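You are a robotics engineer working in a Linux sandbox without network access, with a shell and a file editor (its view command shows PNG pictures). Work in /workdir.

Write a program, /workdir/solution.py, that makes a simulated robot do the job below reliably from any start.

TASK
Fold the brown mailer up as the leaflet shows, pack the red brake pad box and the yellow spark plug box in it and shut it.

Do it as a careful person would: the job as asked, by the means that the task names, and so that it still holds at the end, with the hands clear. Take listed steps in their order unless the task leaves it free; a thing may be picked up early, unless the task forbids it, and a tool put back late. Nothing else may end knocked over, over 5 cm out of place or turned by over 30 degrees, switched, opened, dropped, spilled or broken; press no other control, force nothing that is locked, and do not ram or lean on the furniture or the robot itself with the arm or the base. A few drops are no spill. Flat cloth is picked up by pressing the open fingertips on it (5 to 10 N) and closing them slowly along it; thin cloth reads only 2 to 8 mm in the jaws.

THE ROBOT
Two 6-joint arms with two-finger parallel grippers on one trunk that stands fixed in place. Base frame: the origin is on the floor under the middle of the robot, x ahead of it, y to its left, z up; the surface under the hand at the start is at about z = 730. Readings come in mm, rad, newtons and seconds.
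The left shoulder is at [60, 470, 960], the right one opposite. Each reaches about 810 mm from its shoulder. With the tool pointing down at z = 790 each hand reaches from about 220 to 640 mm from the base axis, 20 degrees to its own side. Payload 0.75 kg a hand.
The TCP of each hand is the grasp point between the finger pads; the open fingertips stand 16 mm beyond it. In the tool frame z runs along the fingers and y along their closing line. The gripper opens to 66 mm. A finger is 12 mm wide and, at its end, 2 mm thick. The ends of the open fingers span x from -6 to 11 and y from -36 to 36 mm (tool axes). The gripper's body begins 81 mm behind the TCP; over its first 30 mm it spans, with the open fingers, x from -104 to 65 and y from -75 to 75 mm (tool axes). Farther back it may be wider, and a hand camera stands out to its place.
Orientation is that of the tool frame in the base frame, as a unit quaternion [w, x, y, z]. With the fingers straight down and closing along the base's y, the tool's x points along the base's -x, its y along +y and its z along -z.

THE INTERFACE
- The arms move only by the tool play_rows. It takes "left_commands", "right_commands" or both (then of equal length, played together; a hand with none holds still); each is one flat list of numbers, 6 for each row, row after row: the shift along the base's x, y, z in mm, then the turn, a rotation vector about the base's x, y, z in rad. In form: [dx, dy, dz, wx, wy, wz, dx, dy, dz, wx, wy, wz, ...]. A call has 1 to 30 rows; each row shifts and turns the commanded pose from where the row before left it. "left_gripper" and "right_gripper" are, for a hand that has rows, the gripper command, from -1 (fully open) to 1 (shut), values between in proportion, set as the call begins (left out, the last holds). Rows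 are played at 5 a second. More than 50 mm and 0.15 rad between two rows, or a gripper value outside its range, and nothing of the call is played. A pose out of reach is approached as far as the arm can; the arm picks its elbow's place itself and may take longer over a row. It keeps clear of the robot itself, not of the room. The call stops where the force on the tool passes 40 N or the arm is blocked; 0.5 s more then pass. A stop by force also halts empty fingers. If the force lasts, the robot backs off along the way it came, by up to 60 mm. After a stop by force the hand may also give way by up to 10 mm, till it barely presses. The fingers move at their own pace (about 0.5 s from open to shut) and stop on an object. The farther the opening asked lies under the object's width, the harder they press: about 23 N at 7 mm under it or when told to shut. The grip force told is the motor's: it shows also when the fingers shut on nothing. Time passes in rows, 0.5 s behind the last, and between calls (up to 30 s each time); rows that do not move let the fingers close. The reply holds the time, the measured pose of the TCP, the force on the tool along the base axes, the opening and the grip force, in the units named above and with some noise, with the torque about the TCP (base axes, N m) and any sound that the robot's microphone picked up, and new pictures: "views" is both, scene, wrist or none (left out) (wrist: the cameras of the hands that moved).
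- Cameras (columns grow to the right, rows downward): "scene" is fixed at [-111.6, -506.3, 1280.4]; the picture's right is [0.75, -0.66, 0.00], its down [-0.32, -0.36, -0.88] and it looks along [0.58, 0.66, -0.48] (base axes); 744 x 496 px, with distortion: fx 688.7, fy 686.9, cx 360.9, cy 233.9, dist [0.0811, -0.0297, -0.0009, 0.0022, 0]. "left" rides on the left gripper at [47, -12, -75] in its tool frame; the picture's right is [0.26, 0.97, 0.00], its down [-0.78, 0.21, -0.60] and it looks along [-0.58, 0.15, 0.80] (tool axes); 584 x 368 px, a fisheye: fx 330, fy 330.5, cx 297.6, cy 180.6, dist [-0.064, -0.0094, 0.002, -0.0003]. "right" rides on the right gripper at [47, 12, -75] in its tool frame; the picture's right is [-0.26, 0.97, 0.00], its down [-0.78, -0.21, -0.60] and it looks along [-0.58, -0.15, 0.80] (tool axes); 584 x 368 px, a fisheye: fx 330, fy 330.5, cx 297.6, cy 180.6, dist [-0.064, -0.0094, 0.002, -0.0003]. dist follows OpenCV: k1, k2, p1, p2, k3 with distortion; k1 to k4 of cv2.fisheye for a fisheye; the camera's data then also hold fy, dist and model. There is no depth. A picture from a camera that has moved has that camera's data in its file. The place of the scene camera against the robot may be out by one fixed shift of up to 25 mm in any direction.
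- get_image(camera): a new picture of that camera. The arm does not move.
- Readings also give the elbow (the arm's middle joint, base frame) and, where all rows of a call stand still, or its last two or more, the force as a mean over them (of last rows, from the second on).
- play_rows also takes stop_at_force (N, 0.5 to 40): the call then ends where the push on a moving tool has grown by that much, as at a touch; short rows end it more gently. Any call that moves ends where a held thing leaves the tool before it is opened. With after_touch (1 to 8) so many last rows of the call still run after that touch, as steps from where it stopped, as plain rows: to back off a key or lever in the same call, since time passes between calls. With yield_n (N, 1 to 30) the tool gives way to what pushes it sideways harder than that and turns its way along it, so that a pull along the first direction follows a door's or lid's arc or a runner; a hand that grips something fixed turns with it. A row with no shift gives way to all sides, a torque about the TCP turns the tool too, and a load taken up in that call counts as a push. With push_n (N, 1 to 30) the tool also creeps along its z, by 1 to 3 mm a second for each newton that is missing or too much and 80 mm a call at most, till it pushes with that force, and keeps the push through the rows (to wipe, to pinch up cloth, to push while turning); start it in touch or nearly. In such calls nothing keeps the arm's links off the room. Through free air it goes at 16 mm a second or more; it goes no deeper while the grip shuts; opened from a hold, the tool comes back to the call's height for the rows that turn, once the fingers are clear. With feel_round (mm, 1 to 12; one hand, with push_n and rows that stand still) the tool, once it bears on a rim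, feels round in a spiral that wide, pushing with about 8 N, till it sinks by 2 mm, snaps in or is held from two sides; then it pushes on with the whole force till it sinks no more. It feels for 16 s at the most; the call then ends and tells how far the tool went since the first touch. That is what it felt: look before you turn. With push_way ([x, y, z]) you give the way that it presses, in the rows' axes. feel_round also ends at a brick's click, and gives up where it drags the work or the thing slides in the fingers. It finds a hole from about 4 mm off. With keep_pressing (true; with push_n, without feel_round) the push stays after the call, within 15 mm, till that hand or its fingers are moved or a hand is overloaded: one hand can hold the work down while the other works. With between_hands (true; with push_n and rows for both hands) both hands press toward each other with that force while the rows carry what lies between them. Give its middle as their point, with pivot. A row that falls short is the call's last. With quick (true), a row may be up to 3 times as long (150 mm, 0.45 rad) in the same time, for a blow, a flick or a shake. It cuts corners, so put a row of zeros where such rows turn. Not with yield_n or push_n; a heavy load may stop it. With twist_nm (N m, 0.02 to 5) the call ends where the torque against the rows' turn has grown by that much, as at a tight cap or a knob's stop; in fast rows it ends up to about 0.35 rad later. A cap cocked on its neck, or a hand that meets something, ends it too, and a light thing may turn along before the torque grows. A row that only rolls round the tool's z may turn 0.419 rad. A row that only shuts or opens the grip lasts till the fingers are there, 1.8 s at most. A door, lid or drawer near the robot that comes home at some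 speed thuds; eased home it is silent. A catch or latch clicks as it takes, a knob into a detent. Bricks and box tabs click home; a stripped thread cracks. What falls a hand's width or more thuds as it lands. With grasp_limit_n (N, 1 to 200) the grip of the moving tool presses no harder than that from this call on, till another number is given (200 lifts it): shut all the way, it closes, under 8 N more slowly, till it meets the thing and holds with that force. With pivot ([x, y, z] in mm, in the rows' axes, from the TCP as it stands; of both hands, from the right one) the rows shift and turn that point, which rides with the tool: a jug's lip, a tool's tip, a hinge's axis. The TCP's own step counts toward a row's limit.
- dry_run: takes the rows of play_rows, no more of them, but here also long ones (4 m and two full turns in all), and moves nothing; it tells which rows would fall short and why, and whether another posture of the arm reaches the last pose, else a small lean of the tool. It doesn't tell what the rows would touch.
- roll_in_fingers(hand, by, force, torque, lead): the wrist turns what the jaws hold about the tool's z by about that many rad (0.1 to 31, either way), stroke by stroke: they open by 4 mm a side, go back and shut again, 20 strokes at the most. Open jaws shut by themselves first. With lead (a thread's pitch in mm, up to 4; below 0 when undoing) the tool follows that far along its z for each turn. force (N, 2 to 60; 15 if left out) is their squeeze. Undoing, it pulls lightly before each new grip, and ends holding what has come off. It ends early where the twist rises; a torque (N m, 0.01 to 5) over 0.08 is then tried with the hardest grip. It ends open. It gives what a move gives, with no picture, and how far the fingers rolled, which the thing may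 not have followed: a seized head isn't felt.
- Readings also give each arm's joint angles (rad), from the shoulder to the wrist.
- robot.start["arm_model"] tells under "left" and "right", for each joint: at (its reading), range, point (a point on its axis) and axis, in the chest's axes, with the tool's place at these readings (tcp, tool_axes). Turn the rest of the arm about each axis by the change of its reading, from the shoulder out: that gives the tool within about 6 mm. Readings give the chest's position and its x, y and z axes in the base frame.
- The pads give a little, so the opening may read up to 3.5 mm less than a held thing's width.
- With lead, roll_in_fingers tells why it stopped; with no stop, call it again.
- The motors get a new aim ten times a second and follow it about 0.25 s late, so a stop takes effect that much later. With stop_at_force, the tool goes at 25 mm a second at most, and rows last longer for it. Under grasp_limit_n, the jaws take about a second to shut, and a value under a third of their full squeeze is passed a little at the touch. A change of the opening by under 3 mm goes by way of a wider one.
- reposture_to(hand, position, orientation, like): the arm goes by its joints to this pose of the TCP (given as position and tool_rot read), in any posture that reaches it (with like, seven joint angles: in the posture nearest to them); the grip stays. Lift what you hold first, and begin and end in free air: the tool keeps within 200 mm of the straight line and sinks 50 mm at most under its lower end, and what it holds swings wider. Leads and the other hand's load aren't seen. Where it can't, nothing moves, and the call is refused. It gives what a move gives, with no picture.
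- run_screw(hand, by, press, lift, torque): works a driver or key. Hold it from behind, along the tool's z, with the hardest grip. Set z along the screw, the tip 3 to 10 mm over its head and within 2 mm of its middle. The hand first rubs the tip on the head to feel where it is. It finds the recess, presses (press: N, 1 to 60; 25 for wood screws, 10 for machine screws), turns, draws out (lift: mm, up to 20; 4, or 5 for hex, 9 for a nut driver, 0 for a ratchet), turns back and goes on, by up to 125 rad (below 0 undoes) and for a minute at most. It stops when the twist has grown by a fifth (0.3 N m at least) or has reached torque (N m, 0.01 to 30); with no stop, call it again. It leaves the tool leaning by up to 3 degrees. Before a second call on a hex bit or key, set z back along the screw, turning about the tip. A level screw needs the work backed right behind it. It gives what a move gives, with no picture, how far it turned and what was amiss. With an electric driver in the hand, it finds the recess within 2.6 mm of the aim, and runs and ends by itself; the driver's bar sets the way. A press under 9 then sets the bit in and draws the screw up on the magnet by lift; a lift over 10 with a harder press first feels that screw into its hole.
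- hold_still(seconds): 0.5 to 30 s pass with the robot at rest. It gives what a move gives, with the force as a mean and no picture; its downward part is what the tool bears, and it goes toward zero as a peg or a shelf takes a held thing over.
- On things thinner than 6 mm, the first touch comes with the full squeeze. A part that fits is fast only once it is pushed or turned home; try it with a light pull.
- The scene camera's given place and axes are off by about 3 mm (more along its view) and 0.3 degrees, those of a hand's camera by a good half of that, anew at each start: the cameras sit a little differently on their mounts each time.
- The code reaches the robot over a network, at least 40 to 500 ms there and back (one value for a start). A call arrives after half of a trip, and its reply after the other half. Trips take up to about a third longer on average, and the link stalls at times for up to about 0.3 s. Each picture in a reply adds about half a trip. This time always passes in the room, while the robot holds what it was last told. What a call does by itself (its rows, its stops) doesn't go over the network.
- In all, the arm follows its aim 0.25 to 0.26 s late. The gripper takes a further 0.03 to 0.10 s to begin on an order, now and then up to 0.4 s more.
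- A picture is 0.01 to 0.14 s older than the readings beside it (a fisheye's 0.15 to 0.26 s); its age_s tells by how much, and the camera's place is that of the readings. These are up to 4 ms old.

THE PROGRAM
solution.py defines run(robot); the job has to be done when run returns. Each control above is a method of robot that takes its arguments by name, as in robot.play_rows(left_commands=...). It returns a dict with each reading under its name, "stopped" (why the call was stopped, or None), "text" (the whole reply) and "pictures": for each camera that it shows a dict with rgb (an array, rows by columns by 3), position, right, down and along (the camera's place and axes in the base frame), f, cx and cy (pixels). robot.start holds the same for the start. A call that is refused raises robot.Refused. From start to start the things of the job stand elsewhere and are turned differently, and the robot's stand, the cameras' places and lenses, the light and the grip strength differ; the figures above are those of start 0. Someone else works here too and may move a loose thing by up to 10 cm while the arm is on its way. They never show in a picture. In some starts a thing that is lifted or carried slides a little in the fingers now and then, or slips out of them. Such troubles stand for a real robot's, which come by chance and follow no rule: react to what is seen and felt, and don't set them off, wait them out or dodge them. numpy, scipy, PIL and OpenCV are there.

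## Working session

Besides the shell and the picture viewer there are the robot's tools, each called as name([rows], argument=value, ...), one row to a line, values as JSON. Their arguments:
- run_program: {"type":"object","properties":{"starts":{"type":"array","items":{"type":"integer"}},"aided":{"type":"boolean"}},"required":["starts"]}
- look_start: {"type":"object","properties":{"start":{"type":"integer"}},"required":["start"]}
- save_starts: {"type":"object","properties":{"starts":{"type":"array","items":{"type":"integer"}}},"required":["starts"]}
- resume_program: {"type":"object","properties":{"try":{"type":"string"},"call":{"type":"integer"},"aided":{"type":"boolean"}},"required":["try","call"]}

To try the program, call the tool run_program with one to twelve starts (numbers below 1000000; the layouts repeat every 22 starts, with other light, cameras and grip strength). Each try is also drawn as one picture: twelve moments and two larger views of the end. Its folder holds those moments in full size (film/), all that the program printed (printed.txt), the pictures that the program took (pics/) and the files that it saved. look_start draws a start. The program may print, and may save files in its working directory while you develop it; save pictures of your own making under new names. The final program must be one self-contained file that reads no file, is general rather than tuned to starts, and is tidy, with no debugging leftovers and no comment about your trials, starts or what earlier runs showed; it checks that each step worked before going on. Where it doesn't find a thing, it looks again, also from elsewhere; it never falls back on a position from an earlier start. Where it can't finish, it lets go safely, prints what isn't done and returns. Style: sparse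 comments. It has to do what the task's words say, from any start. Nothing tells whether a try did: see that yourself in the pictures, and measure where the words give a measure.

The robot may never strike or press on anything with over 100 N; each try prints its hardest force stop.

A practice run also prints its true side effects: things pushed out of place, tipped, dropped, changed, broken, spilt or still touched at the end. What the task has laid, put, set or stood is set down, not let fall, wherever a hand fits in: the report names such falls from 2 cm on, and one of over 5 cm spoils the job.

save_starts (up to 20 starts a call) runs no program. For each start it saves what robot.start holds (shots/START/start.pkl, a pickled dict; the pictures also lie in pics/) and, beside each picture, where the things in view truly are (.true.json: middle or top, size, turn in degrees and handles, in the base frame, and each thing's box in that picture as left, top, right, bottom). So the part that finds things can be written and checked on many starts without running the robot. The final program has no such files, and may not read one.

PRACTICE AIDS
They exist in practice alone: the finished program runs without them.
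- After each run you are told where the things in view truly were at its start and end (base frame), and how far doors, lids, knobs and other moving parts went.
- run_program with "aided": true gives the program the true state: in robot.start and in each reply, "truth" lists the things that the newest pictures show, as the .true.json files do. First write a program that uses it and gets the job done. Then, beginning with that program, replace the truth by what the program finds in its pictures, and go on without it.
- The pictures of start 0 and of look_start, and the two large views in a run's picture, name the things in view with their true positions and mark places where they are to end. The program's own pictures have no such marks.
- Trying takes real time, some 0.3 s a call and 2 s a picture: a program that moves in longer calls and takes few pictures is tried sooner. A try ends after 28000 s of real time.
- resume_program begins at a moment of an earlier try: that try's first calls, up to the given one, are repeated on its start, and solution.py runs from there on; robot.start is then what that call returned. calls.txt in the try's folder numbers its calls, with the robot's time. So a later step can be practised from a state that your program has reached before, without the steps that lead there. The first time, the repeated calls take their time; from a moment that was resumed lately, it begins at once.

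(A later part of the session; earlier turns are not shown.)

```bash
cd /workdir && sed -n 1,310p src/steps.py
```

```text
def grip_for(opening):
    return 1 - opening / 33


def lean(u, v):
    """The way up the fingers, leaning by these angles (degrees) toward u and v."""
    return unit((np.tan(np.radians(u)), np.tan(np.radians(v)), 1))


def heading(degrees):
    return rot(np.radians(degrees) * EZ) @ EX


def flat(x, y, yaw):
    return pose(rot(np.radians(yaw) * EZ), (x, y, TABLE))


def yaw_of(M):
    return np.degrees(np.arctan2(M[1, 0] - M[0, 1], M[0, 0] + M[1, 1]))


def level(M, point):
    """The frame on the table that agrees with M in heading and in where the point lies."""
    return flat(*(apply(M, point) - apply(flat(0, 0, yaw_of(M)), point))[:2], yaw_of(M))


def ramp(x, a, b):
    return float(np.clip((x - a) / (b - a), 0, 1))


def on_panel(name, point, angles):
    return apply(panel_poses(angles)[name], point)


def finger(tip, shaft, other, opening, flip):
    """The pose that puts one fingertip at tip; the other finger lies toward other."""
    z = -unit(shaft)
    y = unit(other - np.dot(other, z) * z)
    return pose(np.stack([np.cross(flip * y, z), flip * y, z], 1), tip + y * (opening / 2 + 0.5))


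def across(s, w, z, tilt, opening=0, camera=1):
    """A pose at the side wall with the inner fingertip w out from the middle, leaning outward by tilt."""
    return finger(vec(-3, s * w, z), lean(-13 if camera > 0 else -5, s * tilt), s * EY, opening, -s * camera)


def tool(tip, shaft, camera):
    return pose(axes(-unit(shaft), camera), tip)


def resting(point, toward, tilt, flip):
    """Both fingertips on the card, the hand leaning toward a heading; flip 1 has the camera on the lower side."""
    t = np.radians(tilt)
    return tool((*point, CARD + 4.5 * np.sin(t)), np.sin(t) * heading(toward) + np.cos(t) * EZ, flip * heading(toward))


def lid_root(hand, back, lid):
    return panel_poses({'back': back, 'lid': lid})['lid'] @ tool((120, hand.sign * 72, CARD / 2), heading(70 * hand.sign), -EX)


def backed(T, d):
    return moved(T, -d * T[:3, 2])


def vantage(hand, target, shaft, side, height):
    """The pose, this high over the table, from which a hand's camera sees the target between its open fingers."""
    R = axes(-unit(shaft), side)
    ray, eye = R @ vec(-0.42, 0.11 * hand.sign, 0.9), R @ vec(44.5, -12 * hand.sign, -91)
    return pose(R, target - eye + ray * (TABLE + height + eye[2] - target[2]) / ray[2])


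# Lean ahead, lean outward, heading of the camera and height of the poses that calibrate an arm.
SURVEY = ((-15, -10, 180, 150), (10, 15, 225, 110), (-15, 55, 315, 110), (-15, 55, 315, 190), (-15, 55, 225, 190),
          (10, 55, 180, 190), (-35, 15, 45, 190), (-35, -10, 315, 110), (10, 15, 0, 110), (10, 15, 90, 150))
# Sizes of each box as it may lie, its spot on the mailer's floor (u, v, heading) and the hand's lean away from the side wall.
BOXES = {'red': (((70, 46, 22), (70, 22, 46)), (4, -43, 180), 8), 'yellow': (((86, 24, 22),), (-6, 27, -90), 12)}
SEARCH = ((420, -230, 250), (520, -230, 250), (400, -340, 215), (330, -180, 215), (480, -340, 180), (450, -120, 270))
WALLS = {'front': -1, 'back': 1}
GRASP = tool((0, 0, 9), lean(20, 0), -EX)
OPENING = vec((-48, -85, 58), (48, -85, 58), (48, 85, 58), (-48, 85, 58))
Step = namedtuple('Step', 'name action least check', defaults=[lambda: True])


class Job:
    def __init__(self, rig):
        self.rig, self.L, self.R = rig, rig.left, rig.right
        self.M, self.angles = flat(320, 30, 0), dict.fromkeys(CREASES, 0)
        self.seen, self.shots, self.clicks_before, self.edge = dict(self.angles), [], {}, None

    def at(self, hand, T, force=(0, 0, 0)):
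        return hand.pressing(self.M @ T, self.M[:3, :3] @ force)

    def obstacles(self, hand):
        panels = [apply(self.M, P) for P in contours(self.angles, 3)]
        other = self.L if hand is self.R else self.R
        return np.vstack(panels + [(P + P.mean(0)) / 2 for P in panels] + [apply(other.aim, CORNERS)])

    def route(self, hand, goal, *beyond):
        """The path to goal, with the detour that leaves the most room."""
        obstacles, best = self.obstacles(hand), (np.inf, None)
        for u, v, z in sorted(product((0, -50), (0, 60, 120), (0, 50, 110)), key=np.linalg.norm):
            detour = self.M[:3, :3] @ (u, hand.sign * v, z)
            if np.linalg.norm(detour) > best[0]:
                break
            points = [moved(hand.aim, detour), moved(goal, detour), goal] if detour.any() else [goal]
            cost = crowding(hand, swings(hand, points), obstacles) + np.linalg.norm(detour)
            best = min(best, (cost, points), key=lambda way: way[0])
        return swings(hand, best[1] + list(beyond))

    def travel(self, hand, *points, opening=None, **options):
        self.rig.play({hand: self.route(hand, *points)}, None if opening is None else {hand: grip_for(opening)}, [hand], **options)

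    def shoot(self, hand, *points):
        self.travel(hand, *points, opening=66, still=2, views='wrist')
        return Shot(hand, self.rig.reply['pictures'][hand.name])

    def sight(self, hand):
        """Pictures of the flat blank from many sides, each with the place of the camera against it."""
        s, sightings = hand.sign, []
        for ahead, out, side, height in SURVEY:
            shot = self.shoot(hand, vantage(hand, vec(365, 20 + 40 * s, TABLE), lean(ahead, s * out), heading(s * side), height))
            M = search([shot], self.M, {}, 120)
            found = resect(shot, M)
            if found:
                self.M = M
                sightings.append((shot, *found))
        self.park(hand)
        if len(sightings) < 6:
            raise Trouble('the flat mailer is not seen well')
        return sightings

    def survey(self):
        """Calibrates both arms on the flat blank and finds the table's left edge."""
        self.park(self.R)
        self.M, misfit = calibrate(self.sight(self.L) + self.sight(self.R), self.M)
        for hand in self.rig.hands:
            hand.aim = hand.now
        if misfit > 7:
            raise Trouble('the pictures of the flat mailer disagree')
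        self.edge = table_edge([self.shoot(self.L, vantage(self.L, vec(420, 290, TABLE), EZ, heading(250), 170))])

    def outlook(self, hand, out=175, ahead=-30):
        s = hand.sign
        return flat(*self.M[:2, 3], np.clip(yaw_of(self.M), -8, 8)) @ tool((ahead, s * max(out, 30 - s * self.M[1, 3]), 190), lean(0, 5 * s), s * EY)

    def park(self, hand):
        self.travel(hand, self.outlook(hand, 265))

    def look(self, doubt=()):
        """Measures the mailer's place and creases; looks from elsewhere if the pictures don't fit."""
        best = (0.45,)
        for out, ahead in ((175, -30), (215, -60), (160, 0)):
            hands = sorted(self.rig.hands, key=lambda hand: hand.aim[2, 3])
            shots = [self.shoot(hand, self.outlook(hand, out, ahead)) for hand in hands]
            for names, span in ((doubt, 30), (CREASES, 120)):
                if best[0] < 0.84:
                    fit = track(shots, self.M, (self.angles, self.seen), names, span)
                    if fit[0] > best[0] + 0.02:
                        best, self.M, self.shots = fit, fit[1], shots
            if best[0] > 0.75:
                break
        if len(best) == 1:
            raise Trouble('the mailer is not found')
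        self.angles, self.seen = best[2], dict(best[2])

    def withdraw(self):
        """Lets go and backs off with every hand that is near the table."""
        for hand in self.rig.hands:
            if hand.now[2, 3] < TABLE + 175:
                with suppress(Trouble):
                    hand.settle()
                    self.rig.go(hand, hand.aim, grip=grip_for(np.clip(hand.opening + 12, 26, 66)), grasp_limit_n=200, still=3)
                    self.rig.go(hand, backed(hand.aim, 60), moved(backed(hand.aim, 70), 40 * EZ), step=15, free=True)

    def pinch(self, hand, T):
        self.rig.go(hand, T, step=11, free=True)
        self.rig.go(hand, T, grip=1, still=5)
        if hand.opening < 1:
            raise Trouble('the jaws shut on nothing')

    def press(self, hand, T, force, opening=60):
        T = hand.rest = self.M @ T
        self.travel(hand, moved(T, 110 * EZ), moved(T, 25 * EZ), opening=opening)
        self.rig.go(hand, moved(T, 7 * EZ), step=8, free=True)
        return self.rig.go(hand, T, hand.pressing(T, -force * EZ), step=4)

    def unpress(self, hand):
        self.rig.go(hand, hand.rest, moved(hand.rest, 10 * EZ), step=5)
        self.rig.go(hand, moved(hand.rest, 110 * EZ), free=True)

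    def drag(self, shift):
        """Slides the blank under two fingertips."""
        L, T = self.L, resting((35, 40), 0, 0, -1) if self.angles['back'] < 15 else resting((-25, 40), 0, 0, 1)
        self.press(L, T, 8)
        poses = line(L.rest, moved(L.rest, shift), 10)
        self.rig.go(L, *[L.pressing(P, 4.5 * unit(shift) - 8 * EZ) for P in [L.rest] + poses], L.pressing(poses[-1], -8 * EZ), step=12)
        self.M, L.rest = moved(self.M, shift), poses[-1]
        self.unpress(L)

    def overhang(self, wall):
        """Brings the wall's left ear out over the table's edge."""
        for _ in range(5):
            x, out = self.M[0, 3], apply(self.M, (WALLS[wall] * 84, 116, 0))[1] - self.edge
            ahead = np.clip(325 + 1.2 * yaw_of(self.M), 298, max(x, 330)) - x if self.angles['back'] < 15 else 0
            if self.angles[wall] > 25 or 6 < out < 32 and abs(ahead) < 25:
                return
            self.drag(vec(ahead, 18 - out, 0))
            self.look()
        raise Trouble('the blank does not slide')

    def take_ear(self, wall):
        """Pinches the wall's left ear from the side; gives the hand's pose for a place of the mailer and an angle of the wall."""
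        L, k, ear = self.L, WALLS[wall], 'left %s ear' % wall
        skew = np.clip(15 + 0.4 * k * yaw_of(self.M), 10, 30)
        grasp = pose(axes(-heading(90 - skew * k), k * EX), (85 * k, 119, CARD / 2))
        at = lambda M, a: M @ panel_poses({wall: a, ear: np.interp(a, (30, 110, 150), (14, 0, -18))})[ear] @ grasp
        T = moved(at(self.M, max(0, self.angles[wall])), -5 * EZ)
        self.travel(L, moved(T, vec(0, 70, 90)), moved(T, 55 * EY), opening=44)
        self.pinch(L, T)
        return at

    def drop_ear(self):
        self.rig.go(self.L, self.L.aim, grip=grip_for(30), still=3)
        self.rig.go(self.L, backed(self.L.aim, 50), free=True)

    def straighten(self):
        L, at, goal = self.L, self.take_ear('back'), flat(325, self.edge - 100, 0)
        self.rig.go(L, *[at(M, 3) for M in line(self.M, goal, 10, 0.05)], moved(at(goal, 0), -3 * EZ))
        self.M = goal
        self.drop_ear()
        self.rig.go(L, moved(L.aim, 90 * EZ), free=True)

    def stand_wall(self, wall):
        """Lifts a wall by its ear, carries the blank ahead and bends the wall far enough to stay upright."""
        L, goal = self.L, flat(392, self.edge - 102, 0)
        self.overhang(wall)
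        if abs(yaw_of(self.M)) > 13 and self.angles['back'] < 15:
            self.straighten()
            self.look()
            self.overhang(wall)
        at, first = self.take_ear(wall), max(0, self.angles[wall])
        frames = line(self.M, goal, 12, 0.06)
        rises = [first + 22 + max(0, M[0, 3] - self.M[0, 3]) / 3.2 for M in frames]
        self.rig.go(L, *[at(self.M, first + a) for a in (6, 12, 18)], *map(at, frames, rises))
        self.M = goal
        self.rig.go(L, *[at(goal, a) for a in (*np.arange(rises[-1] + 6, 121, 6), *np.linspace(124, 151, 7))])
        self.angles[wall] = 83
        self.rig.wait(12)
        self.rig.go(L, *[at(goal, a) for a in np.linspace(145, 90, 10)])
        self.drop_ear()

    def hold(self, hand, tilt, w=40):
        """Pinches the front wall from above, leaning to the hand's own side."""
        s = hand.sign
        hand.grasp = tool((-WALL_U, s * w, 38), lean(0, s * tilt), s * EY)
        T = self.M @ hand.grasp
        self.travel(hand, moved(backed(T, 60), 60 * EZ), backed(T, 45), opening=36)
        self.pinch(hand, T)

    def hold_back(self, hand):
        """Pinches the root of the lid from the side."""
        T = self.M @ lid_root(hand, self.angles['back'], 0)
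        self.travel(hand, moved(backed(T, 95), 30 * EZ), backed(T, 95), opening=40)
        self.pinch(hand, T)

    def set_back(self, hand, back, lid, force=0):
        hand.grasp = lid_root(hand, back, lid)
        self.rig.go(hand, self.at(hand, hand.grasp, -force * EZ), step=4, turn=0.05)
        self.angles['back'] = back

    def bear(self, hand, force=9):
        T = self.M @ hand.grasp
        self.rig.go(hand, hand.pressing(T, -force * EZ), step=3)
        if force:
            self.M = level(hand.now @ inv(hand.grasp), hand.grasp[:3, 3])

    def let_go(self, hand):
        self.bear(hand, 2)
        self.rig.go(hand, hand.aim, grip=grip_for(24), still=3)
        self.rig.go(hand, backed(hand.aim, 50), moved(backed(hand.aim, 70), vec(0, 40 * hand.sign, 30)), free=True)

    def carry(self, hand, goal):
        self.rig.go(hand, *[moved(M @ hand.grasp, 2 * EZ) for M in line(self.M, goal, 12, 0.05)], goal @ hand.grasp)
        self.M = goal

    def fold_ear(self, hand, wall):
        s, k, ear = hand.sign, WALLS[wall], '%s %s ear' % (hand.name, wall)

        def at(a, rho=37, off=5):
            upright = 89 if wall == 'front' else self.angles['back'] - 6 * ramp(a, 90, 150)
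            tip = on_panel(ear, (k * (WALL_U + 27), s * (EAR_V + rho), -off), {wall: upright, ear: a})
            ahead = np.interp(a, (20, 120, 155), (-10, -7, 1) if wall == 'front' else (10, -27, -27))
            return self.M @ tool(tip, lean(ahead, s * 54), k * EX)
        first = at(0, 35, 22)
        self.travel(hand, moved(backed(first, 60), 30 * EZ), backed(first, 40), opening=0)
        self.rig.go(hand, first, step=15, free=True)
        self.rig.go(hand, *[at(a, 37 - 5 * ramp(a, 90, 140)) for a in np.linspace(0, 156, 15)])
        self.angles[ear] = 87
        self.rig.wait(10)
        self.rig.go(hand, *[at(a) for a in (135, 115, 100, 85)], backed(at(75), 70), free=True)

    def fold_ears(self, hand, holder):
        self.park(hand)
        self.hold(holder, *((45, 60) if holder is self.R else (40, 45)))
        self.carry(holder, flat(380, 132 + 8 * holder.sign, 0))
        self.bear(holder)
        for wall in WALLS:
            if self.angles['%s %s ear' % (hand.name, wall)] < 65:
```

```bash
cd /workdir && sed -n 311,600p src/steps.py; cat src/exp.py
```

```text
                self.fold_ear(hand, wall)
        self.let_go(holder)

    def hold_side(self, hand, forward=False):
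        """Pinches a side wall from above; forward keeps the hand clear of the wing and tuck."""
        s = hand.sign
        hand.grasp = tool((-20, s * 90, 46), lean(-36, 0), -EX) if forward else tool((0, s * 90, 38), lean(-12, 0), EX)
        T = self.M @ hand.grasp
        self.travel(hand, backed(T, 110), backed(T, 45), opening=44)
        self.pinch(hand, T)

    def raise_flap(self, hand, holder, goal):
        """The holder tips the box so that a finger gets under the side flap and stands it up."""
        s = hand.sign

        def under(a, tilt, rho=102):
            c, n = np.cos(np.radians(a)), np.sin(np.radians(a))
            return across(s, SIDE_V + rho * c + 3 * n, CARD / 2 + rho * n - 3 * c, tilt, camera=-1)

        def tilted(a):
            R, p = rot(np.radians(a) * s * EX), vec(0, -s * 95, 0)
            return self.M @ pose(R, p - R @ p + a / 3 * EZ)

        def both(frames, poses, **options):
            return self.rig.play({holder: [M @ holder.grasp for M in frames], hand: [M @ T for M, T in zip(frames, poses)]}, **options)
        self.rig.go(holder, *[tilted(a) @ holder.grasp for a in np.linspace(2, 13, 6)])
        first = tilted(13) @ under(-18, 58, 112)
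        self.travel(hand, moved(first, self.M[:3, :3] @ (0, s * 45, 80)), moved(first, self.M[:3, :3] @ (0, s * 35, 10)), opening=0)
        self.rig.go(hand, first, step=12, free=True)
        t = np.linspace(0, 1, 9)[1:]
        both([tilted(13 - 13 * x) for x in t], [under(-18 + 48 * x, 58 - 13 * x, 112 - 10 * x) for x in t])
        self.bear(holder)
        self.rig.go(hand, *[self.M @ under(a, 45) for a in np.linspace(36, 90, 10)], free=True)
        self.angles[hand.name + ' outer'] = 90
        if goal is not self.M:
            self.bear(holder, 0)
            frames, self.M = line(self.M, goal, 12, 0.05), goal
            both(frames, [under(90, 45)] * len(frames))
            self.bear(holder)

    def roll_in(self, hand):
        """One fingertip rolls the inner wall down while the other finger keeps the outer wall upright."""
        s, side, go = hand.sign, hand.name, self.rig.go
        at = lambda *a: self.M @ across(s, *a)

        def over(b, tilt, opening):
            c, n = np.cos(np.radians(b)), np.sin(np.radians(b))
            return at(91 - 36 * n + 5 * c, 61 + 36 * c + 4 * n, tilt, opening)
        self.rig.play({hand: swing(hand, hand.aim, over(0, 20, 0))}, free=[hand])
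        go(hand, over(10, 20, 28), grip=grip_for(28), step=8)
        go(hand, over(20, 20, 56), grip=grip_for(56), step=8)
        go(hand, *[over(b, 20, 56) for b in np.linspace(30, 100, 8)])
        self.angles.update({side + ' top': 90, side + ' inner': 90})
        for stage in ((60, 55, 20, 40), (69, 52, 20, 29), (75, 48, 20, 22), (67, 38, 10, 28), (61, 26, 4, 31), (65, 17, 0, 26), (68, 12, 0, 23)):
            go(hand, at(*stage), step=4, grip=grip_for(stage[3]), still=1)
        go(hand, at(83, 15, 0, 9), grip=1, still=5)
        for again in (True, False):
            go(hand, hand.aim, grip=1, grasp_limit_n=8, still=4)
            go(hand, hand.pressing(at(85, 3, 0, 9), -16 * EZ), step=2, still=1)
            go(hand, hand.now, step=8, still=1)
            if self.latched(side) or not again:
                break
            go(hand, hand.aim, at(84, 18, 0, 9), grip=grip_for(13), step=4)
        go(hand, hand.aim, grip=grip_for(26), grasp_limit_n=200, still=3)
        go(hand, backed(hand.aim, 70), free=True)

    def seat(self, hand):
        """Presses the top of a side wall with the back of a finger, so that the tab clicks home."""
        T = self.M @ across(hand.sign, 76, 60, 50)
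        self.travel(hand, moved(T, 22 * EZ), opening=0)
        self.rig.go(hand, T, hand.pressing(T, -14 * EZ), step=3, still=2)
        self.rig.go(hand, T, moved(T, 30 * EZ), step=10, free=True)

    def roll_first(self, hand, holder):
        """The holder keeps the wings out of the rising flap's way, and the back wall upright while the flap is rolled in."""
        self.hold_back(holder)
        self.set_back(holder, 82, -2)
        self.raise_flap(hand, holder, flat(380, 30, 0))
        self.set_back(holder, 92, -6, 9)
        self.roll_in(hand)
        self.seat(hand)
        self.set_back(holder, 89, -14, 2)

    def roll_second(self, hand, holder):
        self.hold_side(holder)
        self.raise_flap(hand, holder, self.M)
        self.roll_in(hand)
        self.seat(hand)

    def close_side(self, hand, holder):
        self.clicks_before.setdefault(hand.name, self.rig.clicks)
        self.park(hand)
        if self.angles[hand.name + ' outer'] > 80:
            self.seat(hand)
        else:
            self.roll_first(hand, holder) if hand is self.R else self.roll_second(hand, holder)
            self.let_go(holder)

    def latched(self, side):
        return self.rig.clicks > self.clicks_before[side]

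    def approach(self, colour):
        """Finds a box and brings the right hand over it; gives the pose that grips its long sides, and its width."""
        R, sizes = self.R, BOXES[colour][0]
        for x, y, side in SEARCH:
            shot = self.shoot(R, vantage(R, vec(x, y, TABLE), EZ, heading(side), 160))
            found = find_box(shot, colour, sizes)
            while found:
                place, size = found
                obstacles = np.vstack([self.obstacles(R), neighbours(shot, place, size)])
                ways = [(place @ pose(rot(np.radians(turn + skew) * EZ) @ rot(np.radians(a) * EX) @ GRASP[:3, :3], GRASP[:3, 3]), abs(a) + 1.5 * abs(skew))
                        for turn in (0, 180) for a in range(-12, 13, 4) for skew in range(-15, 16, 5)]
                T = min(ways, key=lambda way: crowding(R, [way[0], moved(way[0], 85 * EZ)], obstacles) / 10 + way[1])[0]
                found = find_box(self.shoot(R, moved(T, 80 * EZ), moved(T, 55 * EZ)), colour, sizes)
                if found and found[1] == size and np.linalg.norm((found[0] - place)[:3, 3]) < 8 and abs(found[0][:3, 0] @ place[:3, 0]) > 0.99:
                    return moved(T, (found[0] - place)[:3, 3]), size[1]
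        raise Trouble('the %s box is not found' % colour)

    def pack(self, colour):
        """Takes a small box by its long sides and sets it down on the mailer's floor."""
        R, go, (_, spot, roll) = self.R, self.rig.go, BOXES[colour]
        self.park(self.L)
        T, width = self.approach(colour)

        def check():
            if not width - 5 < R.opening < width + 11:
                raise Trouble('the %s box is not in the jaws' % colour)
        go(R, moved(T, 40 * EZ), grip=grip_for(width + 16), still=1)
        go(R, T, step=10, free=True)
        go(R, T, grip=1, grasp_limit_n=18, still=7)
        check()
        go(R, moved(T, 85 * EZ), step=20)
        check()
        goal = self.M @ pose(rot(np.radians(spot[2]) * EZ) @ rot(np.radians(roll) * EX), (*spot[:2], CARD + width / 2 * np.sin(np.radians(roll)))) @ GRASP
        over = moved(goal, self.M[:3, :3] @ (-22, 6, 95))
        self.travel(R, over)
        check()
        go(R, moved(goal, self.M[:3, :3] @ (0, 6, 30)), moved(goal, self.M[:3, :3] @ (0, 6, 6)), step=10, free=True)
        go(R, goal, step=3)
        go(R, goal, grip=grip_for(R.opening + 7), grasp_limit_n=200, still=3)
        go(R, moved(goal, 30 * EZ), over, step=12, free=True)

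    def contains(self, colour):
        return max(np.sum(shot.paint[colour] & shot.cover(self.M, [OPENING]).view(bool)) for shot in self.shots) > 300

    def fold_wing(self, hand):
        """One finger pushes the wing round; then the jaws squeeze it toward the lid."""
        s, wing, go = hand.sign, hand.name + ' wing', self.rig.go

        def at(a, opening, rho=37, off=4):
            tip = on_panel(wing, (154, s * (WING_V + rho), -off), {**self.angles, wing: a}) - np.interp(a, (0, 30, 80, 120), (0, 14, 10, 0)) * EX
            return self.M @ finger(tip, lean(np.interp(a, (0, 30, 90), (10, -8, 0)), s * 58), EX, opening, -s)
        first = at(0, 44, 37, 20)
        self.travel(hand, moved(backed(first, 70), -70 * EX), backed(first, 70), opening=44)
        go(hand, first, step=15, free=True)
        for a in (15, 30, 45, 60, 75, 90, 105, 120):
            go(hand, at(a, 44, 39), step=6)
        for a, opening in ((132, 34), (144, 26), (152, 18)):
            go(hand, at(a, opening), grip=grip_for(opening), still=2)
        self.rig.wait(12)
        self.angles[wing] = 90
        go(hand, at(120, 44), at(100, 44), at(80, 44), backed(at(70, 44), 70), grip=grip_for(44), free=True)

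    def fold_tuck(self, hand):
        s, go = hand.sign, self.rig.go
        grasp = tool((TUCK_U + 30, s * 66, CARD / 2), heading(s * 80), EX)

        def at(a):
            self.angles['tuck'] = a
            return self.M @ panel_poses(self.angles)['tuck'] @ grasp
        T = at(self.angles['tuck'])
        self.travel(hand, backed(T, 70), opening=44)
        self.pinch(hand, T)
        go(hand, *[at(a) for a in np.linspace(8, 130, 18)])
        self.rig.wait(10)
        go(hand, *[at(a) for a in np.linspace(122, 76, 7)])
        go(hand, hand.aim, grip=grip_for(22), still=3)
        go(hand, backed(hand.aim, 80), free=True)

    def fold_flaps(self, hand, holder):
        """Folds this hand's wing of the lid, and the tuck if it is still straight."""
        self.steady(hand, holder)
        if self.angles['tuck'] < 60:
            self.fold_tuck(hand)
        if self.angles[hand.name + ' wing'] < 75:
            self.fold_wing(hand)
        self.let_go(holder)

    def steady(self, hand, holder):
        self.park(hand)
        self.hold_side(holder, True)
        self.bear(holder)

    def on_lid(self, hand, lid, below, slant, opening, side):
        """One fingertip on the outside of the lid, below the tuck's crease; the other finger lies in front."""
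        self.angles['lid'] = lid
        tip = on_panel('lid', (TUCK_U - below, hand.sign * 30, -1), self.angles)
        ahead = rot(np.radians(slant + 90 - lid - self.angles['back']) * EY)
        return self.M @ finger(tip, ahead @ lean(0, hand.sign * side), ahead @ -EX, opening, -hand.sign)

    def crease_lid(self, hand, holder):
        """Leads the lid forward by its tuck; once the wings are in, the push is downward and needs no holder."""
        s, go = hand.sign, self.rig.go
        grasp = tool((TUCK_U + 30, s * 66, CARD / 2), heading(s * 95), EX)

        def at(lid, force=0, off=0):
            self.angles['lid'] = lid
            P = panel_poses(self.angles)
            return self.at(hand, P['tuck'] @ moved(grasp, -off * EZ), force * P['lid'][:3, 2])
        self.steady(hand, holder)
        T = at(self.angles['lid'], off=3)
        self.travel(hand, backed(T, 70), opening=24)
        self.pinch(hand, T)
        self.angles['back'] = 90
        for a in (10, 20):
            go(hand, at(a, 1), step=4)
        self.let_go(holder)
        for a in (28, 36, 45, 54, 60):
            go(hand, at(a, 0.7), step=4)
        self.rig.wait(10)
        go(hand, at(50), at(38), step=5)
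        go(hand, at(38, off=3), grip=grip_for(18), still=3)
        go(hand, backed(hand.aim, 70), free=True)

    def shut(self, hand):
        """One fingertip brings the lid down while the other steers the tuck in behind the front wall."""
        go = self.rig.go

        def astride(lid, tuck, rho=36, wider=0):
            self.angles['tuck'] = tuck
            t = np.radians(tuck)
            ahead, up = rho * np.sin(t) + 2.5 * (1 - np.cos(t)), 36 + rho * np.cos(t) + 2.5 * np.sin(t)
            opening = np.hypot(ahead, up) + wider
            return self.on_lid(hand, lid, 36, np.degrees(np.arctan2(up, ahead)), opening, np.interp(lid, (20, 60), (32, 12))), opening
        lid, tuck = self.angles['lid'], self.angles['tuck']
        self.park(self.R)
        T, opening = astride(lid, tuck - 6)
        self.travel(hand, backed(T, 55), opening=min(66, opening))
        go(hand, T, step=10, free=True)
        for way in ((max(lid, 42), 88), (50, 110), (57, 112), (63, 109, 33), (68, 104, 28)):
            T, opening = astride(*way)
            go(hand, T, grip=grip_for(opening), step=4, still=1)
        go(hand, *[self.on_lid(hand, lid, 36, slant, 50, 12) for lid, slant in ((71, 60), (76, 80), (84, 98), (90, 108))], grip=grip_for(50), step=4)
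        T = hand.aim
        go(hand, hand.pressing(T, -7 * EZ), step=3, still=3)
        self.rig.wait(15)
        go(hand, T, moved(T, 14 * EZ), step=2)
        go(hand, moved(T, 60 * EZ), step=10, free=True)

    def square_up(self):
        """With the lid held down, pushes the front wall upright against the tuck."""
        L, at = self.L, lambda u: tool((u, 20, 48), lean(-18, 22), EY)
        T = self.M @ at(-68)
        self.travel(L, backed(T, 90), opening=0)
        self.press(self.R, tool((0, -35, 62), lean(0, -38), -EY), 9, 50)
        self.rig.go(L, T, step=8, free=True)
        self.rig.go(L, self.at(L, at(-55), 3 * EX), step=3)
        self.rig.wait(15)
        self.rig.go(L, T, backed(T, 60), step=8, free=True)
        self.unpress(self.R)

    def plan(self):
        """The leaflet's steps, each with the least crease angles that show it done."""
        L, R = self.L, self.R
        steps = [Step('survey', self.survey, {}, lambda: self.edge is not None)]
        steps += [Step(wall + ' wall', partial(self.stand_wall, wall), {wall: 65}) for wall in ('back', 'front')]
        steps += [Step(hand.name + ' ears', partial(self.fold_ears, hand, holder), {'%s %s ear' % (hand.name, wall): 65 for wall in WALLS})
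                  for hand, holder in ((L, R), (R, L))]
        steps += [Step(hand.name + ' side wall', partial(self.close_side, hand, holder), {hand.name + ' outer': 80, hand.name + ' top': 50, hand.name + ' inner': 50},
                       partial(self.latched, hand.name)) for hand, holder in ((R, L), (L, R))]
        steps += [Step(colour + ' box', partial(self.pack, colour), {}, partial(self.contains, colour)) for colour in BOXES]
        steps += [Step(hand.name + ' wing and tuck', partial(self.fold_flaps, hand, holder), {hand.name + ' wing': 75, 'tuck': 60}) for hand, holder in ((R, L), (L, R))]
        return steps + [Step('lid crease', partial(self.crease_lid, L, R), {'lid': 22}),
                        Step('shutting the lid', partial(self.shut, L), {'lid': 82, 'tuck': 78}),
                        Step('squaring the front', self.square_up, {'lid': 82, 'front': 84})]

    def achieve(self, step):
        for _ in range(3):
            try:
                step.action()
            except Trouble as trouble:
                print('%s: %s' % (step.name, trouble))
                self.withdraw()
            with suppress(Trouble):
                self.look(list(step.least))
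                if all(self.angles[name] > a for name, a in step.least.items()) and step.check():
                    return True
        return False


STATE, STATES = None, []
FIRST, LAST_STEP = 0, 99
def script(j):
    for k, step in enumerate(j.plan()):
        if FIRST <= k <= LAST_STEP:
            say('# STEP', k, step.name)
            if OFFLINE: step.action(); j.look()
            elif not j.achieve(step): raise Trouble(step.name + ' not done')
```

```bash
cd /workdir && cat src/vision.py src/debug.py; cat sm.sh st.sh lg.sh mk.sh tmp/hist.py
```

```text
def rim_of(name, step=6):
    """Points along a panel's outline with the way along it and the way out of it."""
    corners = vec(*PANELS[name][3])
    turn = np.sign(cv2.contourArea(corners.astype(np.float32), True))
    rim = []
    for a, b in zip(corners, np.roll(corners, -1, 0)):
        length = np.linalg.norm(b - a)
        n, way = int(length / step), (b - a) / length
        rim += [(*(a + way * length * (i + 0.5) / n), *way, turn * way[1], -turn * way[0]) for i in range(n) if length > 8]
    return np.array(rim).reshape(-1, 3, 2)


def contour_of(name, step=25):
    corners = vec(*PANELS[name][3])
    return np.vstack([np.linspace(a, b, int(np.linalg.norm(b - a) / step) + 1, endpoint=False) for a, b in zip(corners, np.roll(corners, -1, 0))])


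def raised(P, z):
    return np.c_[P, np.full(len(P), z)]


RIM = np.vstack([rim_of(name) for name in PANELS])
RIM_PANEL = np.concatenate([[i] * len(rim_of(name)) for i, name in enumerate(PANELS)])
CONTOURS = [(name, raised(contour_of(name), z)) for name in PANELS for z in (0, CARD / 2, CARD)]


def placed(M, angles, points, panels):
    T = (M @ np.array(list(panel_poses(angles).values())))[panels]
    return np.einsum('nij,nj->ni', T[:, :3, :3], points) + T[:, :3, 3]


def contours(angles, every=1):
    poses = panel_poses(angles)
    return [apply(poses[name], P) for name, P in CONTOURS[every // 2::every]]


def sample(image, points):
    return map_coordinates(image, [points[..., 1], points[..., 0]], order=1)


class Shot:
    """A picture from a hand's camera, sorted into table, card and the rest by colour relative to the table's."""

    def __init__(self, hand, picture):
        self.hand, self.reading, self.lens = hand, hand.reading, picture
        u, _, vt = np.linalg.svd(np.transpose([picture[k] for k in ('right', 'down', 'along')]))
        self.given = pose(u @ vt, picture['position'])
        self.camera = hand.model.camera(self.reading, self.given)
        rgb = cv2.GaussianBlur(picture['rgb'].astype(np.float32), (0, 0), 0.8) + 4
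        a, b, self.light = np.log(rgb[..., 0] / rgb[..., 1]), np.log(rgb[..., 2] / rgb[..., 1]), rgb.mean(2)
        counts, aa, bb = np.histogram2d(a[self.light > 55], b[self.light > 55], (22, 34), ((-0.31, -0.09), (-0.4, -0.06)))
        i, j = np.unravel_index(cv2.GaussianBlur(counts, (0, 0), 2).argmax(), counts.shape)
        near = (np.hypot(a - aa[i], b - bb[j]) < 0.05) & (self.light > 55)
        if near.sum() > 5000:
            hand.green = [np.median(x[near]) for x in (a, b, self.light)]
        a, b = self.a, self.b = a - hand.green[0], b - hand.green[1]
        self.lit = self.light > 0.42 * hand.green[2]
        self.table = self.lit & (a < 0.09) & (abs(b - 0.25 * a) < 0.085)
        self.card = (self.light > 0.25 * hand.green[2]) & (a > 0.26) & (a < 0.72) & (b < 0.04 - 0.3 * a) & (b > 0.08 - 1.15 * a)
        self.clear = ~self.card & (self.table | (self.light > 0.65 * hand.green[2]) & (a < 0.26))
        bright = self.light > 0.25 * hand.green[2]
        self.paint = {'red': bright & (a > 0.62) & (b > -0.25), 'yellow': bright & (a > 0.2) & (a < 0.58) & (b < -0.55)}
        self.evidence = cv2.GaussianBlur(self.card.astype(np.float32) - self.clear, (0, 0), 0.8)
        self.coarse = cv2.resize(self.evidence, None, fx=0.25, fy=0.25, interpolation=cv2.INTER_AREA)
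        self.warmth = rgb[..., 0] - (rgb[..., 1] + rgb[..., 2]) / 2

    def project(self, P, camera=None):
        Q, lens = apply(inv(self.camera if camera is None else camera), P), self.lens
        r = np.hypot(Q[..., 0], Q[..., 1]) + 1e-9
        angle = np.minimum(np.arctan2(r, Q[..., 2]), 1.7)
        scale = angle * np.polyval([*lens['dist'][3::-1], 1], angle ** 2) / r
        return Q[..., :2] * scale[..., None] * (lens['f'], lens['fy']) + (lens['cx'], lens['cy'])

    def cover(self, M, outlines, shrink=1):
        mask = np.zeros(np.array(self.light.shape) // shrink, np.uint8)
        points = (self.project(np.vstack(outlines), inv(M) @ self.camera) + 0.5) / shrink - 0.5
        for P in np.split((16 * points).astype(np.int32), np.cumsum([len(P) for P in outlines])[:-1]):
            cv2.fillPoly(mask, [P], 1, shift=4)
        return mask

    def edges(self, M, angles, reach):
        """Pairs points on the mailer's outline with the nearest edge of card; also counts the points in view."""
        at = lambda P, z: self.project(placed(M, angles, raised(P, z), RIM_PANEL))
        middle = at(RIM[:, 0], CARD / 2)
        along, out, up = at(RIM[:, 0] + RIM[:, 1], CARD / 2) - middle, at(RIM[:, 0] + RIM[:, 2], CARD / 2) - middle, at(RIM[:, 0], CARD) - middle
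        normal = along[:, ::-1] * (1, -1) / (np.linalg.norm(along, axis=1, keepdims=True) + 1e-9)
        normal *= np.sign((normal * out).sum(1, keepdims=True))
        face = np.sign((normal * up).sum(1))
        start = middle + face[:, None] * up
        cover = self.cover(M, contours(angles)).astype(np.float32)
        free = np.flatnonzero((sample(cover, start + 2.5 * normal) + sample(cover, start + 6 * normal) < 0.3) & (np.linalg.norm(along, axis=1) > 0.25))
        steps = np.arange(-reach - 3, reach + 3.1, 0.5)
        line = start[free, None] + steps[:, None] * normal[free, None]
        evidence, warmth = sample(self.evidence, line), sample(self.warmth, line)
        drop = (warmth[:, 4:-8] - warmth[:, 8:-4]) * (np.minimum(evidence[:, :-12], -evidence[:, 12:]) > 0.3)
        weight = np.maximum(drop, 0) * np.exp(-(steps[6:-6] / (reach + 4)) ** 2)
        near = weight * (abs(steps[6:-6] - steps[6:-6][weight.argmax(1), None]) <= 1.5)
        found = near.max(1) > 2
        offset = (near ** 2 @ steps[6:-6])[found] / (near ** 2).sum(1)[found]
        seen = np.minimum(abs(evidence[:, len(steps) // 2 - 6]), abs(evidence[:, len(steps) // 2 + 6])) > 0.3
        k = free[found]
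        return Edges(raised(RIM[k, 0], CARD / 2 * (1 + face[k])), RIM_PANEL[k], start[k] + offset[:, None] * normal[k], normal[k], RIM_PANEL[free[seen | found]])

    def misses(self, edges, M, angles, camera=None):
        return ((self.project(placed(M, angles, edges.points, edges.panels), camera) - edges.pixels) * edges.normals).sum(1)


Edges = namedtuple('Edges', 'points panels pixels normals seen')


def settle(misses, x, spread, scale, rounds=4):
    """Robust least squares, with x drawn toward zero by its spread. Also gives the information matrix."""
    for _ in range(rounds):
        r = misses(x)
        J = np.transpose([(misses(x + 0.05 * e) - r) / 0.05 for e in np.eye(len(x))])
        w = 1 / (scale ** 2 + r ** 2)
        H = J.T @ (w[:, None] * J) + np.diag(1.0 / spread ** 2)
        x = x - np.linalg.solve(H, J.T @ (w * r) + x / spread ** 2)
    return x, H


def climb(score, x, steps, halvings=4):
    x, best = vec(*x), score(x)
    for size in 0.5 ** np.arange(halvings):
        while True:
            tries = [x + k * size * step for step in np.diag(steps) for k in (1, -1)]
            scores = [score(t) for t in tries]
            if max(scores) <= best:
                break
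            best, x = max(scores), tries[int(np.argmax(scores))]
    return best, x


def overlap(shots, M, outlines):
    return sum(float((shot.cover(M, outlines, 4) * shot.coarse).sum()) for shot in shots)


def search(shots, M, angles, span):
    """The place within span of M where the mailer's shape covers the most card and the least else."""
    outlines = contours(angles, 3)
    score = lambda x: overlap(shots, M @ planar(x), outlines)
    shifts = np.arange(-span, span + 1, 30)
    grid = sorted(product(shifts, shifts, np.arange(-span, span + 1, 40) / 3), key=score)
    return M @ planar(max((climb(score, x, (12, 12, 5)) for x in grid[-4:]), key=lambda c: c[0])[1])


def resect(shot, M):
    """Where the camera stands against the flat blank, with the information matrix; None if the outline doesn't match."""
    origin = inv(M) @ shot.camera
    x = np.zeros(6)
    for reach in (24, 14, 8, 4, 3):
        shot.camera = M @ origin @ twist(x)
        edges = shot.edges(M, {}, reach)
        if len(edges.points) < 50:
            return None
        x, H = settle(lambda x: shot.misses(edges, M, {}, M @ origin @ twist(x)), x, np.full(6, 30.0), max(0.6, reach / 6))
    if (abs(shot.misses(edges, M, {}, M @ origin @ twist(x))) < 1.2).sum() > 0.65 * len(edges.seen):
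        return origin @ twist(x), H


def calibrate(sightings, M):
    """Fits the arm models to sightings (shot, camera against the blank, information); the blank may have been moved once."""
    models = list(dict.fromkeys(shot.hand.model for shot, _, _ in sightings))
    roots = [np.linalg.cholesky(np.linalg.inv(np.linalg.inv(H) + 0.25 * np.eye(6))).T for _, _, H in sightings]
    spread = np.r_[[300] * 6, np.tile(ArmModel.PRIOR, len(models))]

    def misses(x, moved_at):
        errors = dict(zip(models, x[6:].reshape(-1, 18)))
        rows = [root @ untwist(inv(M @ planar(x[3 * (i < moved_at):]) @ camera) @ shot.hand.model.camera(shot.reading, shot.given, errors[shot.hand.model]))
                for i, ((shot, camera, _), root) in enumerate(zip(sightings, roots))]
        return np.r_[np.ravel(rows), x / spread]

    def fit(moved_at, x):
        return least_squares(misses, x, args=(moved_at,), loss='soft_l1', f_scale=2, x_scale=np.minimum(spread, 6), ftol=1e-3, max_nfev=15)
    best = fit(0, np.r_[np.zeros(6), np.ravel([model.x for model in models])])
    if best.cost > 6 * len(sightings):
        best = min([best] + [fit(i, np.r_[best.x[:3], best.x[:3], best.x[6:]]) for i in range(1, len(sightings))], key=lambda f: f.cost)
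    for model, x in zip(models, best.x[6:].reshape(-1, 18)):
        model.x = x
    return M @ planar(best.x), best.cost / len(sightings)


def table_edge(shots):
    """How far the table reaches to the left."""
    ys = np.arange(180, 420)
    grid, step = np.stack(np.meshgrid(np.arange(290, 560, 3), ys, [TABLE]), -1)[:, :, 0], 0
    for shot in shots:
        pixels = shot.project(grid)
        table, beyond = (sample(mask.astype(np.float32), pixels) for mask in (shot.table, ~shot.table & ~shot.card))
        step += (table[:-16] * table[5:-11] * beyond[11:-5] * beyond[16:]).sum(1)
    return ys[8 + np.convolve(step, np.hanning(9), 'same').argmax()]


def scan(shots, M, guess, doubt, span):
    """Tries each doubtful crease at all angles in turn."""
    M, angles = search(shots, M, guess, span), dict(guess)
    score = lambda angles: overlap(shots, M, contours(angles, 3)) - 0.8 * sum(abs(angles[name] - guess[name]) for name in doubt)
    for name in 2 * [name for name in CREASES if name in doubt]:
        angles = max(({**angles, name: a} for a in (angles[name], *range(0, 101, 10))), key=score)
    return score(angles), search(shots, M, angles, 0), angles


def track(shots, M, guesses, doubt, span):
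    """The share of the mailer's outline that the best fit explains, with its place and crease angles."""
    _, M, angles = max((scan(shots, M, guess, doubt, span) for guess in guesses), key=lambda fit: fit[0])
    state = lambda x: (M @ planar(x), {name: angles[name] + d for name, d in zip(CREASES, x[3:])})
    x = np.zeros(3 + len(CREASES))
    for reach in (14, 9, 6, 4, 3):
        edges = [shot.edges(*state(x), reach) for shot in shots]
        misses = lambda x: np.concatenate([shot.misses(e, *state(x)) for shot, e in zip(shots, edges)])
        x, _ = settle(misses, x, np.r_[20, 20, 10, [1.5] * len(CREASES)], max(0.8, reach / 5), 3)
    return ((abs(misses(x)) < 2).sum() / (20 + sum(len(e.seen) for e in edges)), *state(x))


def block(shot, place, size, margin=0):
    """The part of the picture that a block standing at this place covers."""
    a, b = size[0] / 2 + margin, size[1] / 2 + margin
    points = shot.project(apply(place, list(product(np.linspace(-a, a, 3), (-b, b), (0, size[2])))))
    return cv2.fillConvexPoly(np.zeros(shot.light.shape, np.uint8), cv2.convexHull((16 * points).astype(np.int32)), 1, shift=4).view(bool)


def find_box(shot, colour, sizes):
    """The place and size of the box of this colour that lies on the table, or None."""
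    paint, fits = shot.paint[colour], []
    evidence = paint.astype(np.int8) - shot.table
    grid = np.stack(np.meshgrid(np.arange(200, 680, 4), np.arange(-480, 330, 4), [TABLE + 18]), -1).reshape(-1, 3)
    pixels = shot.project(grid)
    _, _, stats, centres = cv2.connectedComponentsWithStats(cv2.morphologyEx(paint.astype(np.uint8), cv2.MORPH_CLOSE, np.ones((7, 7))))
    for centre, size in product(centres[1:][stats[1:, cv2.CC_STAT_AREA] > 150], sizes):
        x, y, _ = grid[np.linalg.norm(pixels - centre, axis=1).argmin()]
        score = lambda p: int(evidence[block(shot, flat(*p), size)].sum())
        place = flat(*climb(score, max(((x, y, yaw) for yaw in range(0, 180, 15)), key=score), (6, 6, 8), 5)[1])
        inside = block(shot, place, size)
        ring = block(shot, place, size, 9) & ~block(shot, place, size, 3)
        if inside.any() and ring.any():
            share = [mask[part].mean() for part in (inside, ring) for mask in (paint, shot.table)]
            if share[0] > 0.35 and share[1] < 0.08 and share[2] < 0.06 and share[3] > 0.35:
                fits.append((share[0] - 3 * share[1] - 3 * share[2] + 0.06 * (size == sizes[0]), place, size))
    return max(fits, key=lambda fit: fit[0])[1:] if fits else None


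def neighbours(shot, place, size):
    """Points round a box where the picture leaves room for a tall thing."""
    other = (shot.lit & ~shot.table & ~block(shot, place, size, 4)).astype(np.float32)
    grid = np.array(list(product(range(-70, 71, 7), repeat=2)))
    low, high = (apply(place, raised(grid, z)) for z in (5, 42))
    return high[sample(other, shot.project(low)) * sample(other, shot.project(high)) > 0.9]


import pickle, json, os, sys, copy
np.set_printoptions(precision=1, suppress=True, linewidth=200)
LOG = open('log.txt', 'w')
def say(*a): print(*a, file=LOG, flush=True)
SHORT = {'front wall':'F','back wall':'B','left front ear':'lfe','right front ear':'rfe','left back ear':'lbe','right back ear':'rbe','left outer wall':'lo','right outer wall':'ro','left wall top':'lt','right wall top':'rt','left inner wall':'li','right inner wall':'ri','lid':'lid','left lid wing':'lw','right lid wing':'rw','tuck flap':'tuck'}
def truth_dict(r):
    return {SHORT[t['name'][13:]]: t['now'] for t in r.get('truth', []) if 'now' in t and t['name'][13:] in SHORT}
def truth_pose(r):
    T = {t['name']: t for t in r.get('truth', [])}
    if 'brown mailer' not in T: return None
    m = T['brown mailer']; A, B = [(0, 0)], [m['centre'][:2]]
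    PP = panel_poses({LONG[k]: v for k, v in truth_dict(r).items()})
    for k, t in T.items():
        n = LONG.get(SHORT.get(k[13:]))
        if n and all(p == 'floor' or 'brown mailer ' + FULL[p] in T for p in chain(n)):
            A.append(apply(PP[n], (*PIVOT[n], 1.5))[:2]); B.append(t['pivot'][:2])
    from scipy.optimize import least_squares
    a0 = np.radians(m['yaw'] + 90); A, B = np.array(A), np.array(B)
    def res(x): return np.r_[np.ravel(A @ rot(EZ * x[2])[:2, :2].T + x[:2] - B), (x[2] - a0) * 57]
    x = least_squares(res, [*m['centre'][:2], a0], loss='soft_l1').x
    return pose(rot(EZ * x[2]), (*x[:2], 730))
LONG = dict(F='front', B='back', lid='lid', tuck='tuck', **{s[0] + k: s + ' ' + v for s in HANDS for k, v in dict(fe='front ear', be='back ear', o='outer', t='top', i='inner', w='wing').items()})
FULL = {LONG[v]: k for k, v in SHORT.items()}
def chain(n): return [] if n == 'floor' else [PANELS[n][0]] + chain(PANELS[n][0])
PIVOT = {n: PANELS[n][1] for n in CREASES}
for s_ in HANDS:
    PIVOT[s_ + ' front ear'] = (-80.7, 90 * SIGN[s_]); PIVOT[s_ + ' back ear'] = (80.7, 90 * SIGN[s_]); PIVOT[s_ + ' wing'] = (158, WING_V * SIGN[s_])
LAST = {}
def truth_line(r):
    out = ['M%d,%d,%d %d t%d' % (*t['centre'], t['yaw'] + 90, t['tilt']) for t in r.get('truth', []) if t['name'] == 'brown mailer']
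    if out == LAST.get('M'): out = []
    elif out: LAST['M'] = out
    return ' '.join(out + ['%s=%.0f' % kv for kv in sorted(truth_dict(r).items()) if abs(kv[1] - LAST.get(kv[0], 0)) > .9 and not LAST.update([kv])])
class DebugRig(Rig):
    def __init__(self, robot, state=None):
        super().__init__(robot)
        self.log, self.G, self.quiet = [robot.start], np.eye(4), 0
        if state:
            old = pickle.load(open('/workdir/runs/%s/log.pkl' % state[0], 'rb')); r = old[state[1]]
            self.log, self.G = [None] * state[1] + [r], old[-1]['G']
            for h in self.hands:
                h.__dict__.update({k: v for k, v in r['hands'][h.name].items() if k != 'x'}); h.model.x = old[-1]['x'][h.name]
            self.clicks = r.get('clicks', 0)
    def wait(self, seconds):
        super().wait(seconds); self.noted([h for h in self.hands if h.now[2, 3] < 900])
    def true_pose(self):
        for r in self.log[::-1]:
            M = r and truth_pose(r)
            if M is not None: return self.G @ M
    def noted(self, paths):
        r = dict(self.reply, clicks=self.clicks); self.log.append(r); job = self.job
        for c, p in r['pictures'].items(): cv2.imwrite('c%d_%s.png' % (len(self.log) - 1, c), p['rgb'][:, :, ::-1])
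        r['hands'] = {h.name: dict({k: copy.deepcopy(v) for k, v in h.__dict__.items() if k != 'model'}, x=h.model.x.copy()) for h in self.hands}
        r['job'] = {k: copy.deepcopy(v) for k, v in job.__dict__.items() if k not in ('rig', 'L', 'R', 'shots')}
        Mt = self.true_pose(); Mi = inv(job.M if Mt is None else Mt)
        s = ' | '.join('%s %s d%s F%s o%.0f g%.0f' % (h.name[0], (Mi @ h.now)[:3, 3], ((Mi @ h.now)[:3, 3] - (Mi @ h.aim)[:3, 3]).round().astype(int), (h.force @ job.M[:3, :3]).round().astype(int), h.opening, r[h.name + '_gripper_force']) for h in paths)
        extra = [(k[:5] + ':' + str(r[k]))[:110] for k in r if 'reach' in k or 'sound' in k or 'hear' in k]
        f = sys._getframe(2)
        while f.f_code.co_name in ('go', 'play', 'travel', 'shoot', '<lambda>', '<listcomp>', 'wait', 'pinch', 'follow'): f = f.f_back
        r['where'] = f.f_code.co_name
        if r['where'] == 'sight' and not r['stopped'] and not extra: return
        say(len(self.log) - 1, r['where'], ' '.join(s.split()), (r['stopped'] or '')[:75], *extra, truth_line(r))
    def save(self):
        self.log[-1].update(G=self.G, x={h.name: h.model.x for h in self.hands})
        pickle.dump(self.log, open('log.pkl', 'wb'))
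        pickle.dump([r and np.r_[r['left_position'], r['right_position']] for r in self.log], open('index.pkl', 'wb'))
class Debug:
    def survey(self):
        if OFFLINE: return
        super().survey()
        if 'truth' in self.rig.reply:
            self.rig.G = np.eye(4); self.rig.G = self.M @ inv(self.rig.true_pose())
        say('# edge %d' % self.edge, self.rig.G[:2, 3], self.L.model.x[12:15], self.R.model.x[12:15])
    def true_item(self, name):
        from_ = [r for r in self.rig.log[::-1] if r] if not OFFLINE else [{'truth': truth(LAYOUT).values()}]
        t = [t for r in from_ for t in r.get('truth', []) if t['name'].startswith(name)][0]
        return self.rig.G @ flat(*t['centre'][:2], t['yaw'] + 90)
    def true_angles(self):
        out = {}
        for r in self.rig.log: out.update({LONG[k]: v for k, v in truth_dict(r or {}).items()})
        return out
    def look(self, doubt=()):
        if OFFLINE:
            for h in sorted(self.rig.hands, key=lambda hand: hand.aim[2, 3]): self.shoot(h, self.outlook(h))
            return
        super().look(doubt); Mt, A = self.rig.true_pose(), self.true_angles()
        say('# M', vec(*self.M[:2, 3], yaw_of(self.M)), '' if Mt is None else 'err%s' % vec(*(inv(Mt) @ self.M)[:2, 3], yaw_of(inv(Mt) @ self.M)),
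            ' '.join('%s=%.0f' % (SHORT[FULL[k]], v) + ('/%.0f' % A[k] if k in A else '') for k, v in self.angles.items() if (k in doubt or k in WALLS or abs(v - A.get(k, v)) > 7) and max(abs(v), abs(A.get(k, 0))) > 2))
        self.rig.log[-1]['job'] = {k: copy.deepcopy(v) for k, v in self.__dict__.items() if k not in ('rig', 'L', 'R', 'shots')}
def traced(f, show):
    def g(*a, **k):
        out = f(*a, **k); say('#', f.__name__, show(out)); return out
    return g
track = traced(track, lambda o: 'q%.2f' % o[0])
calibrate = traced(calibrate, lambda o: 'misfit %.1f' % o[1])
find_box = traced(find_box, lambda o: o and (vec(*o[0][:2, 3], yaw_of(o[0])), o[1]))
OFFLINE = False
def run(robot):
    global STATE, FIRST
    if STATES:
        key = lambda r: np.r_[r['left_position'], r['right_position']]
        index = lambda run: pickle.load(open('/workdir/runs/%s/index.pkl' % run, 'rb'))
        *STATE, FIRST = min(STATES, key=lambda s: np.abs(index(s[0])[s[1]] - key(robot.start)).sum())
        print('resumed', STATE, np.abs(index(STATE[0])[STATE[1]] - key(robot.start)).max().round(1))
    rig = DebugRig(robot, STATE)
    job = type('J', (Debug, Job), {})(rig); rig.job = job
    if STATE: job.__dict__.update(rig.log[-1]['job'])
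    try: script(job)
    except Trouble as e: say('# TROUBLE', e); print('trouble', e, len(rig.log))
    finally: rig.save()
# sm.sh RUN... : the looks of each step on one line
cd /workdir; for r in "$@"; do echo "== $r"; awk '$1!="#"{n=$1} $1=="#"{if($2=="STEP") printf "\n%s@%s:", $3, n; else printf " %s", $0}' runs/$r/log.txt | sed 's/# track //g; s/# //g; s/  */ /g; s/\[ /[/g; s/err\[-\?0\.[0-9]* -\?0\.[0-9]* -\?0\.[0-9]* *\]//g; s/array//g; s/\.[0-9]*\([] ,]\)/\1/g' | sed 's/q0 /q /g' | cut -c1-${W:-330}; echo; done
# st.sh RUN... : call number at which each step begins
cd /workdir; for r in "$@"; do echo -n "$r "; awk '$1!="#"{n=$1} $2=="STEP"{printf "%s@%s ", $3, n}' runs/$r/log.txt; echo; done
# lg.sh RUN FROM TO [width]
cd /workdir; awk -v a=$2 -v b=$3 '($1>=a && $1<=b && $1!="#") || ($1=="#" && on) {print; on=1; next} {on=0}' runs/$1/log.txt | sed 's/\.[0-9]*\([] ]\)/\1/g; s/\[ */[/g; s/ \]/]/g; s/ g0 / /; s/-0\b/0/g; s/  */ /g' | cut -c1-${4:-160}
cd /workdir; cat src/base.py src/rig.py src/mailer.py src/vision.py src/debug.py src/steps.py src/exp.py > solution.py
# hist.py RUN keys from to : true crease angles after each call, only where they change
import sys,re
run,keys=sys.argv[1],sys.argv[2].split(','); a,b=(int(x) for x in sys.argv[3:5]) if len(sys.argv)>3 else (0,9999)
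out=[]; last=None
for l in open('/workdir/runs/%s/log.txt'%run):
    if l[0]=='#': continue
    w=l.split(); n=int(w[0])
    kv=[x for x in w if x.split('=')[0] in keys and '=' in x]+['CLICK']*('click' in l)+['STOP']*('stopped' in l and 'left the tool' not in l)
    if kv and a<=n<=b: out.append(('| %s '%w[1][:9] if w[1]!=last else '')+'%d:%s'%(n,','.join(kv))); last=w[1]
print(run,' '.join(out))
```

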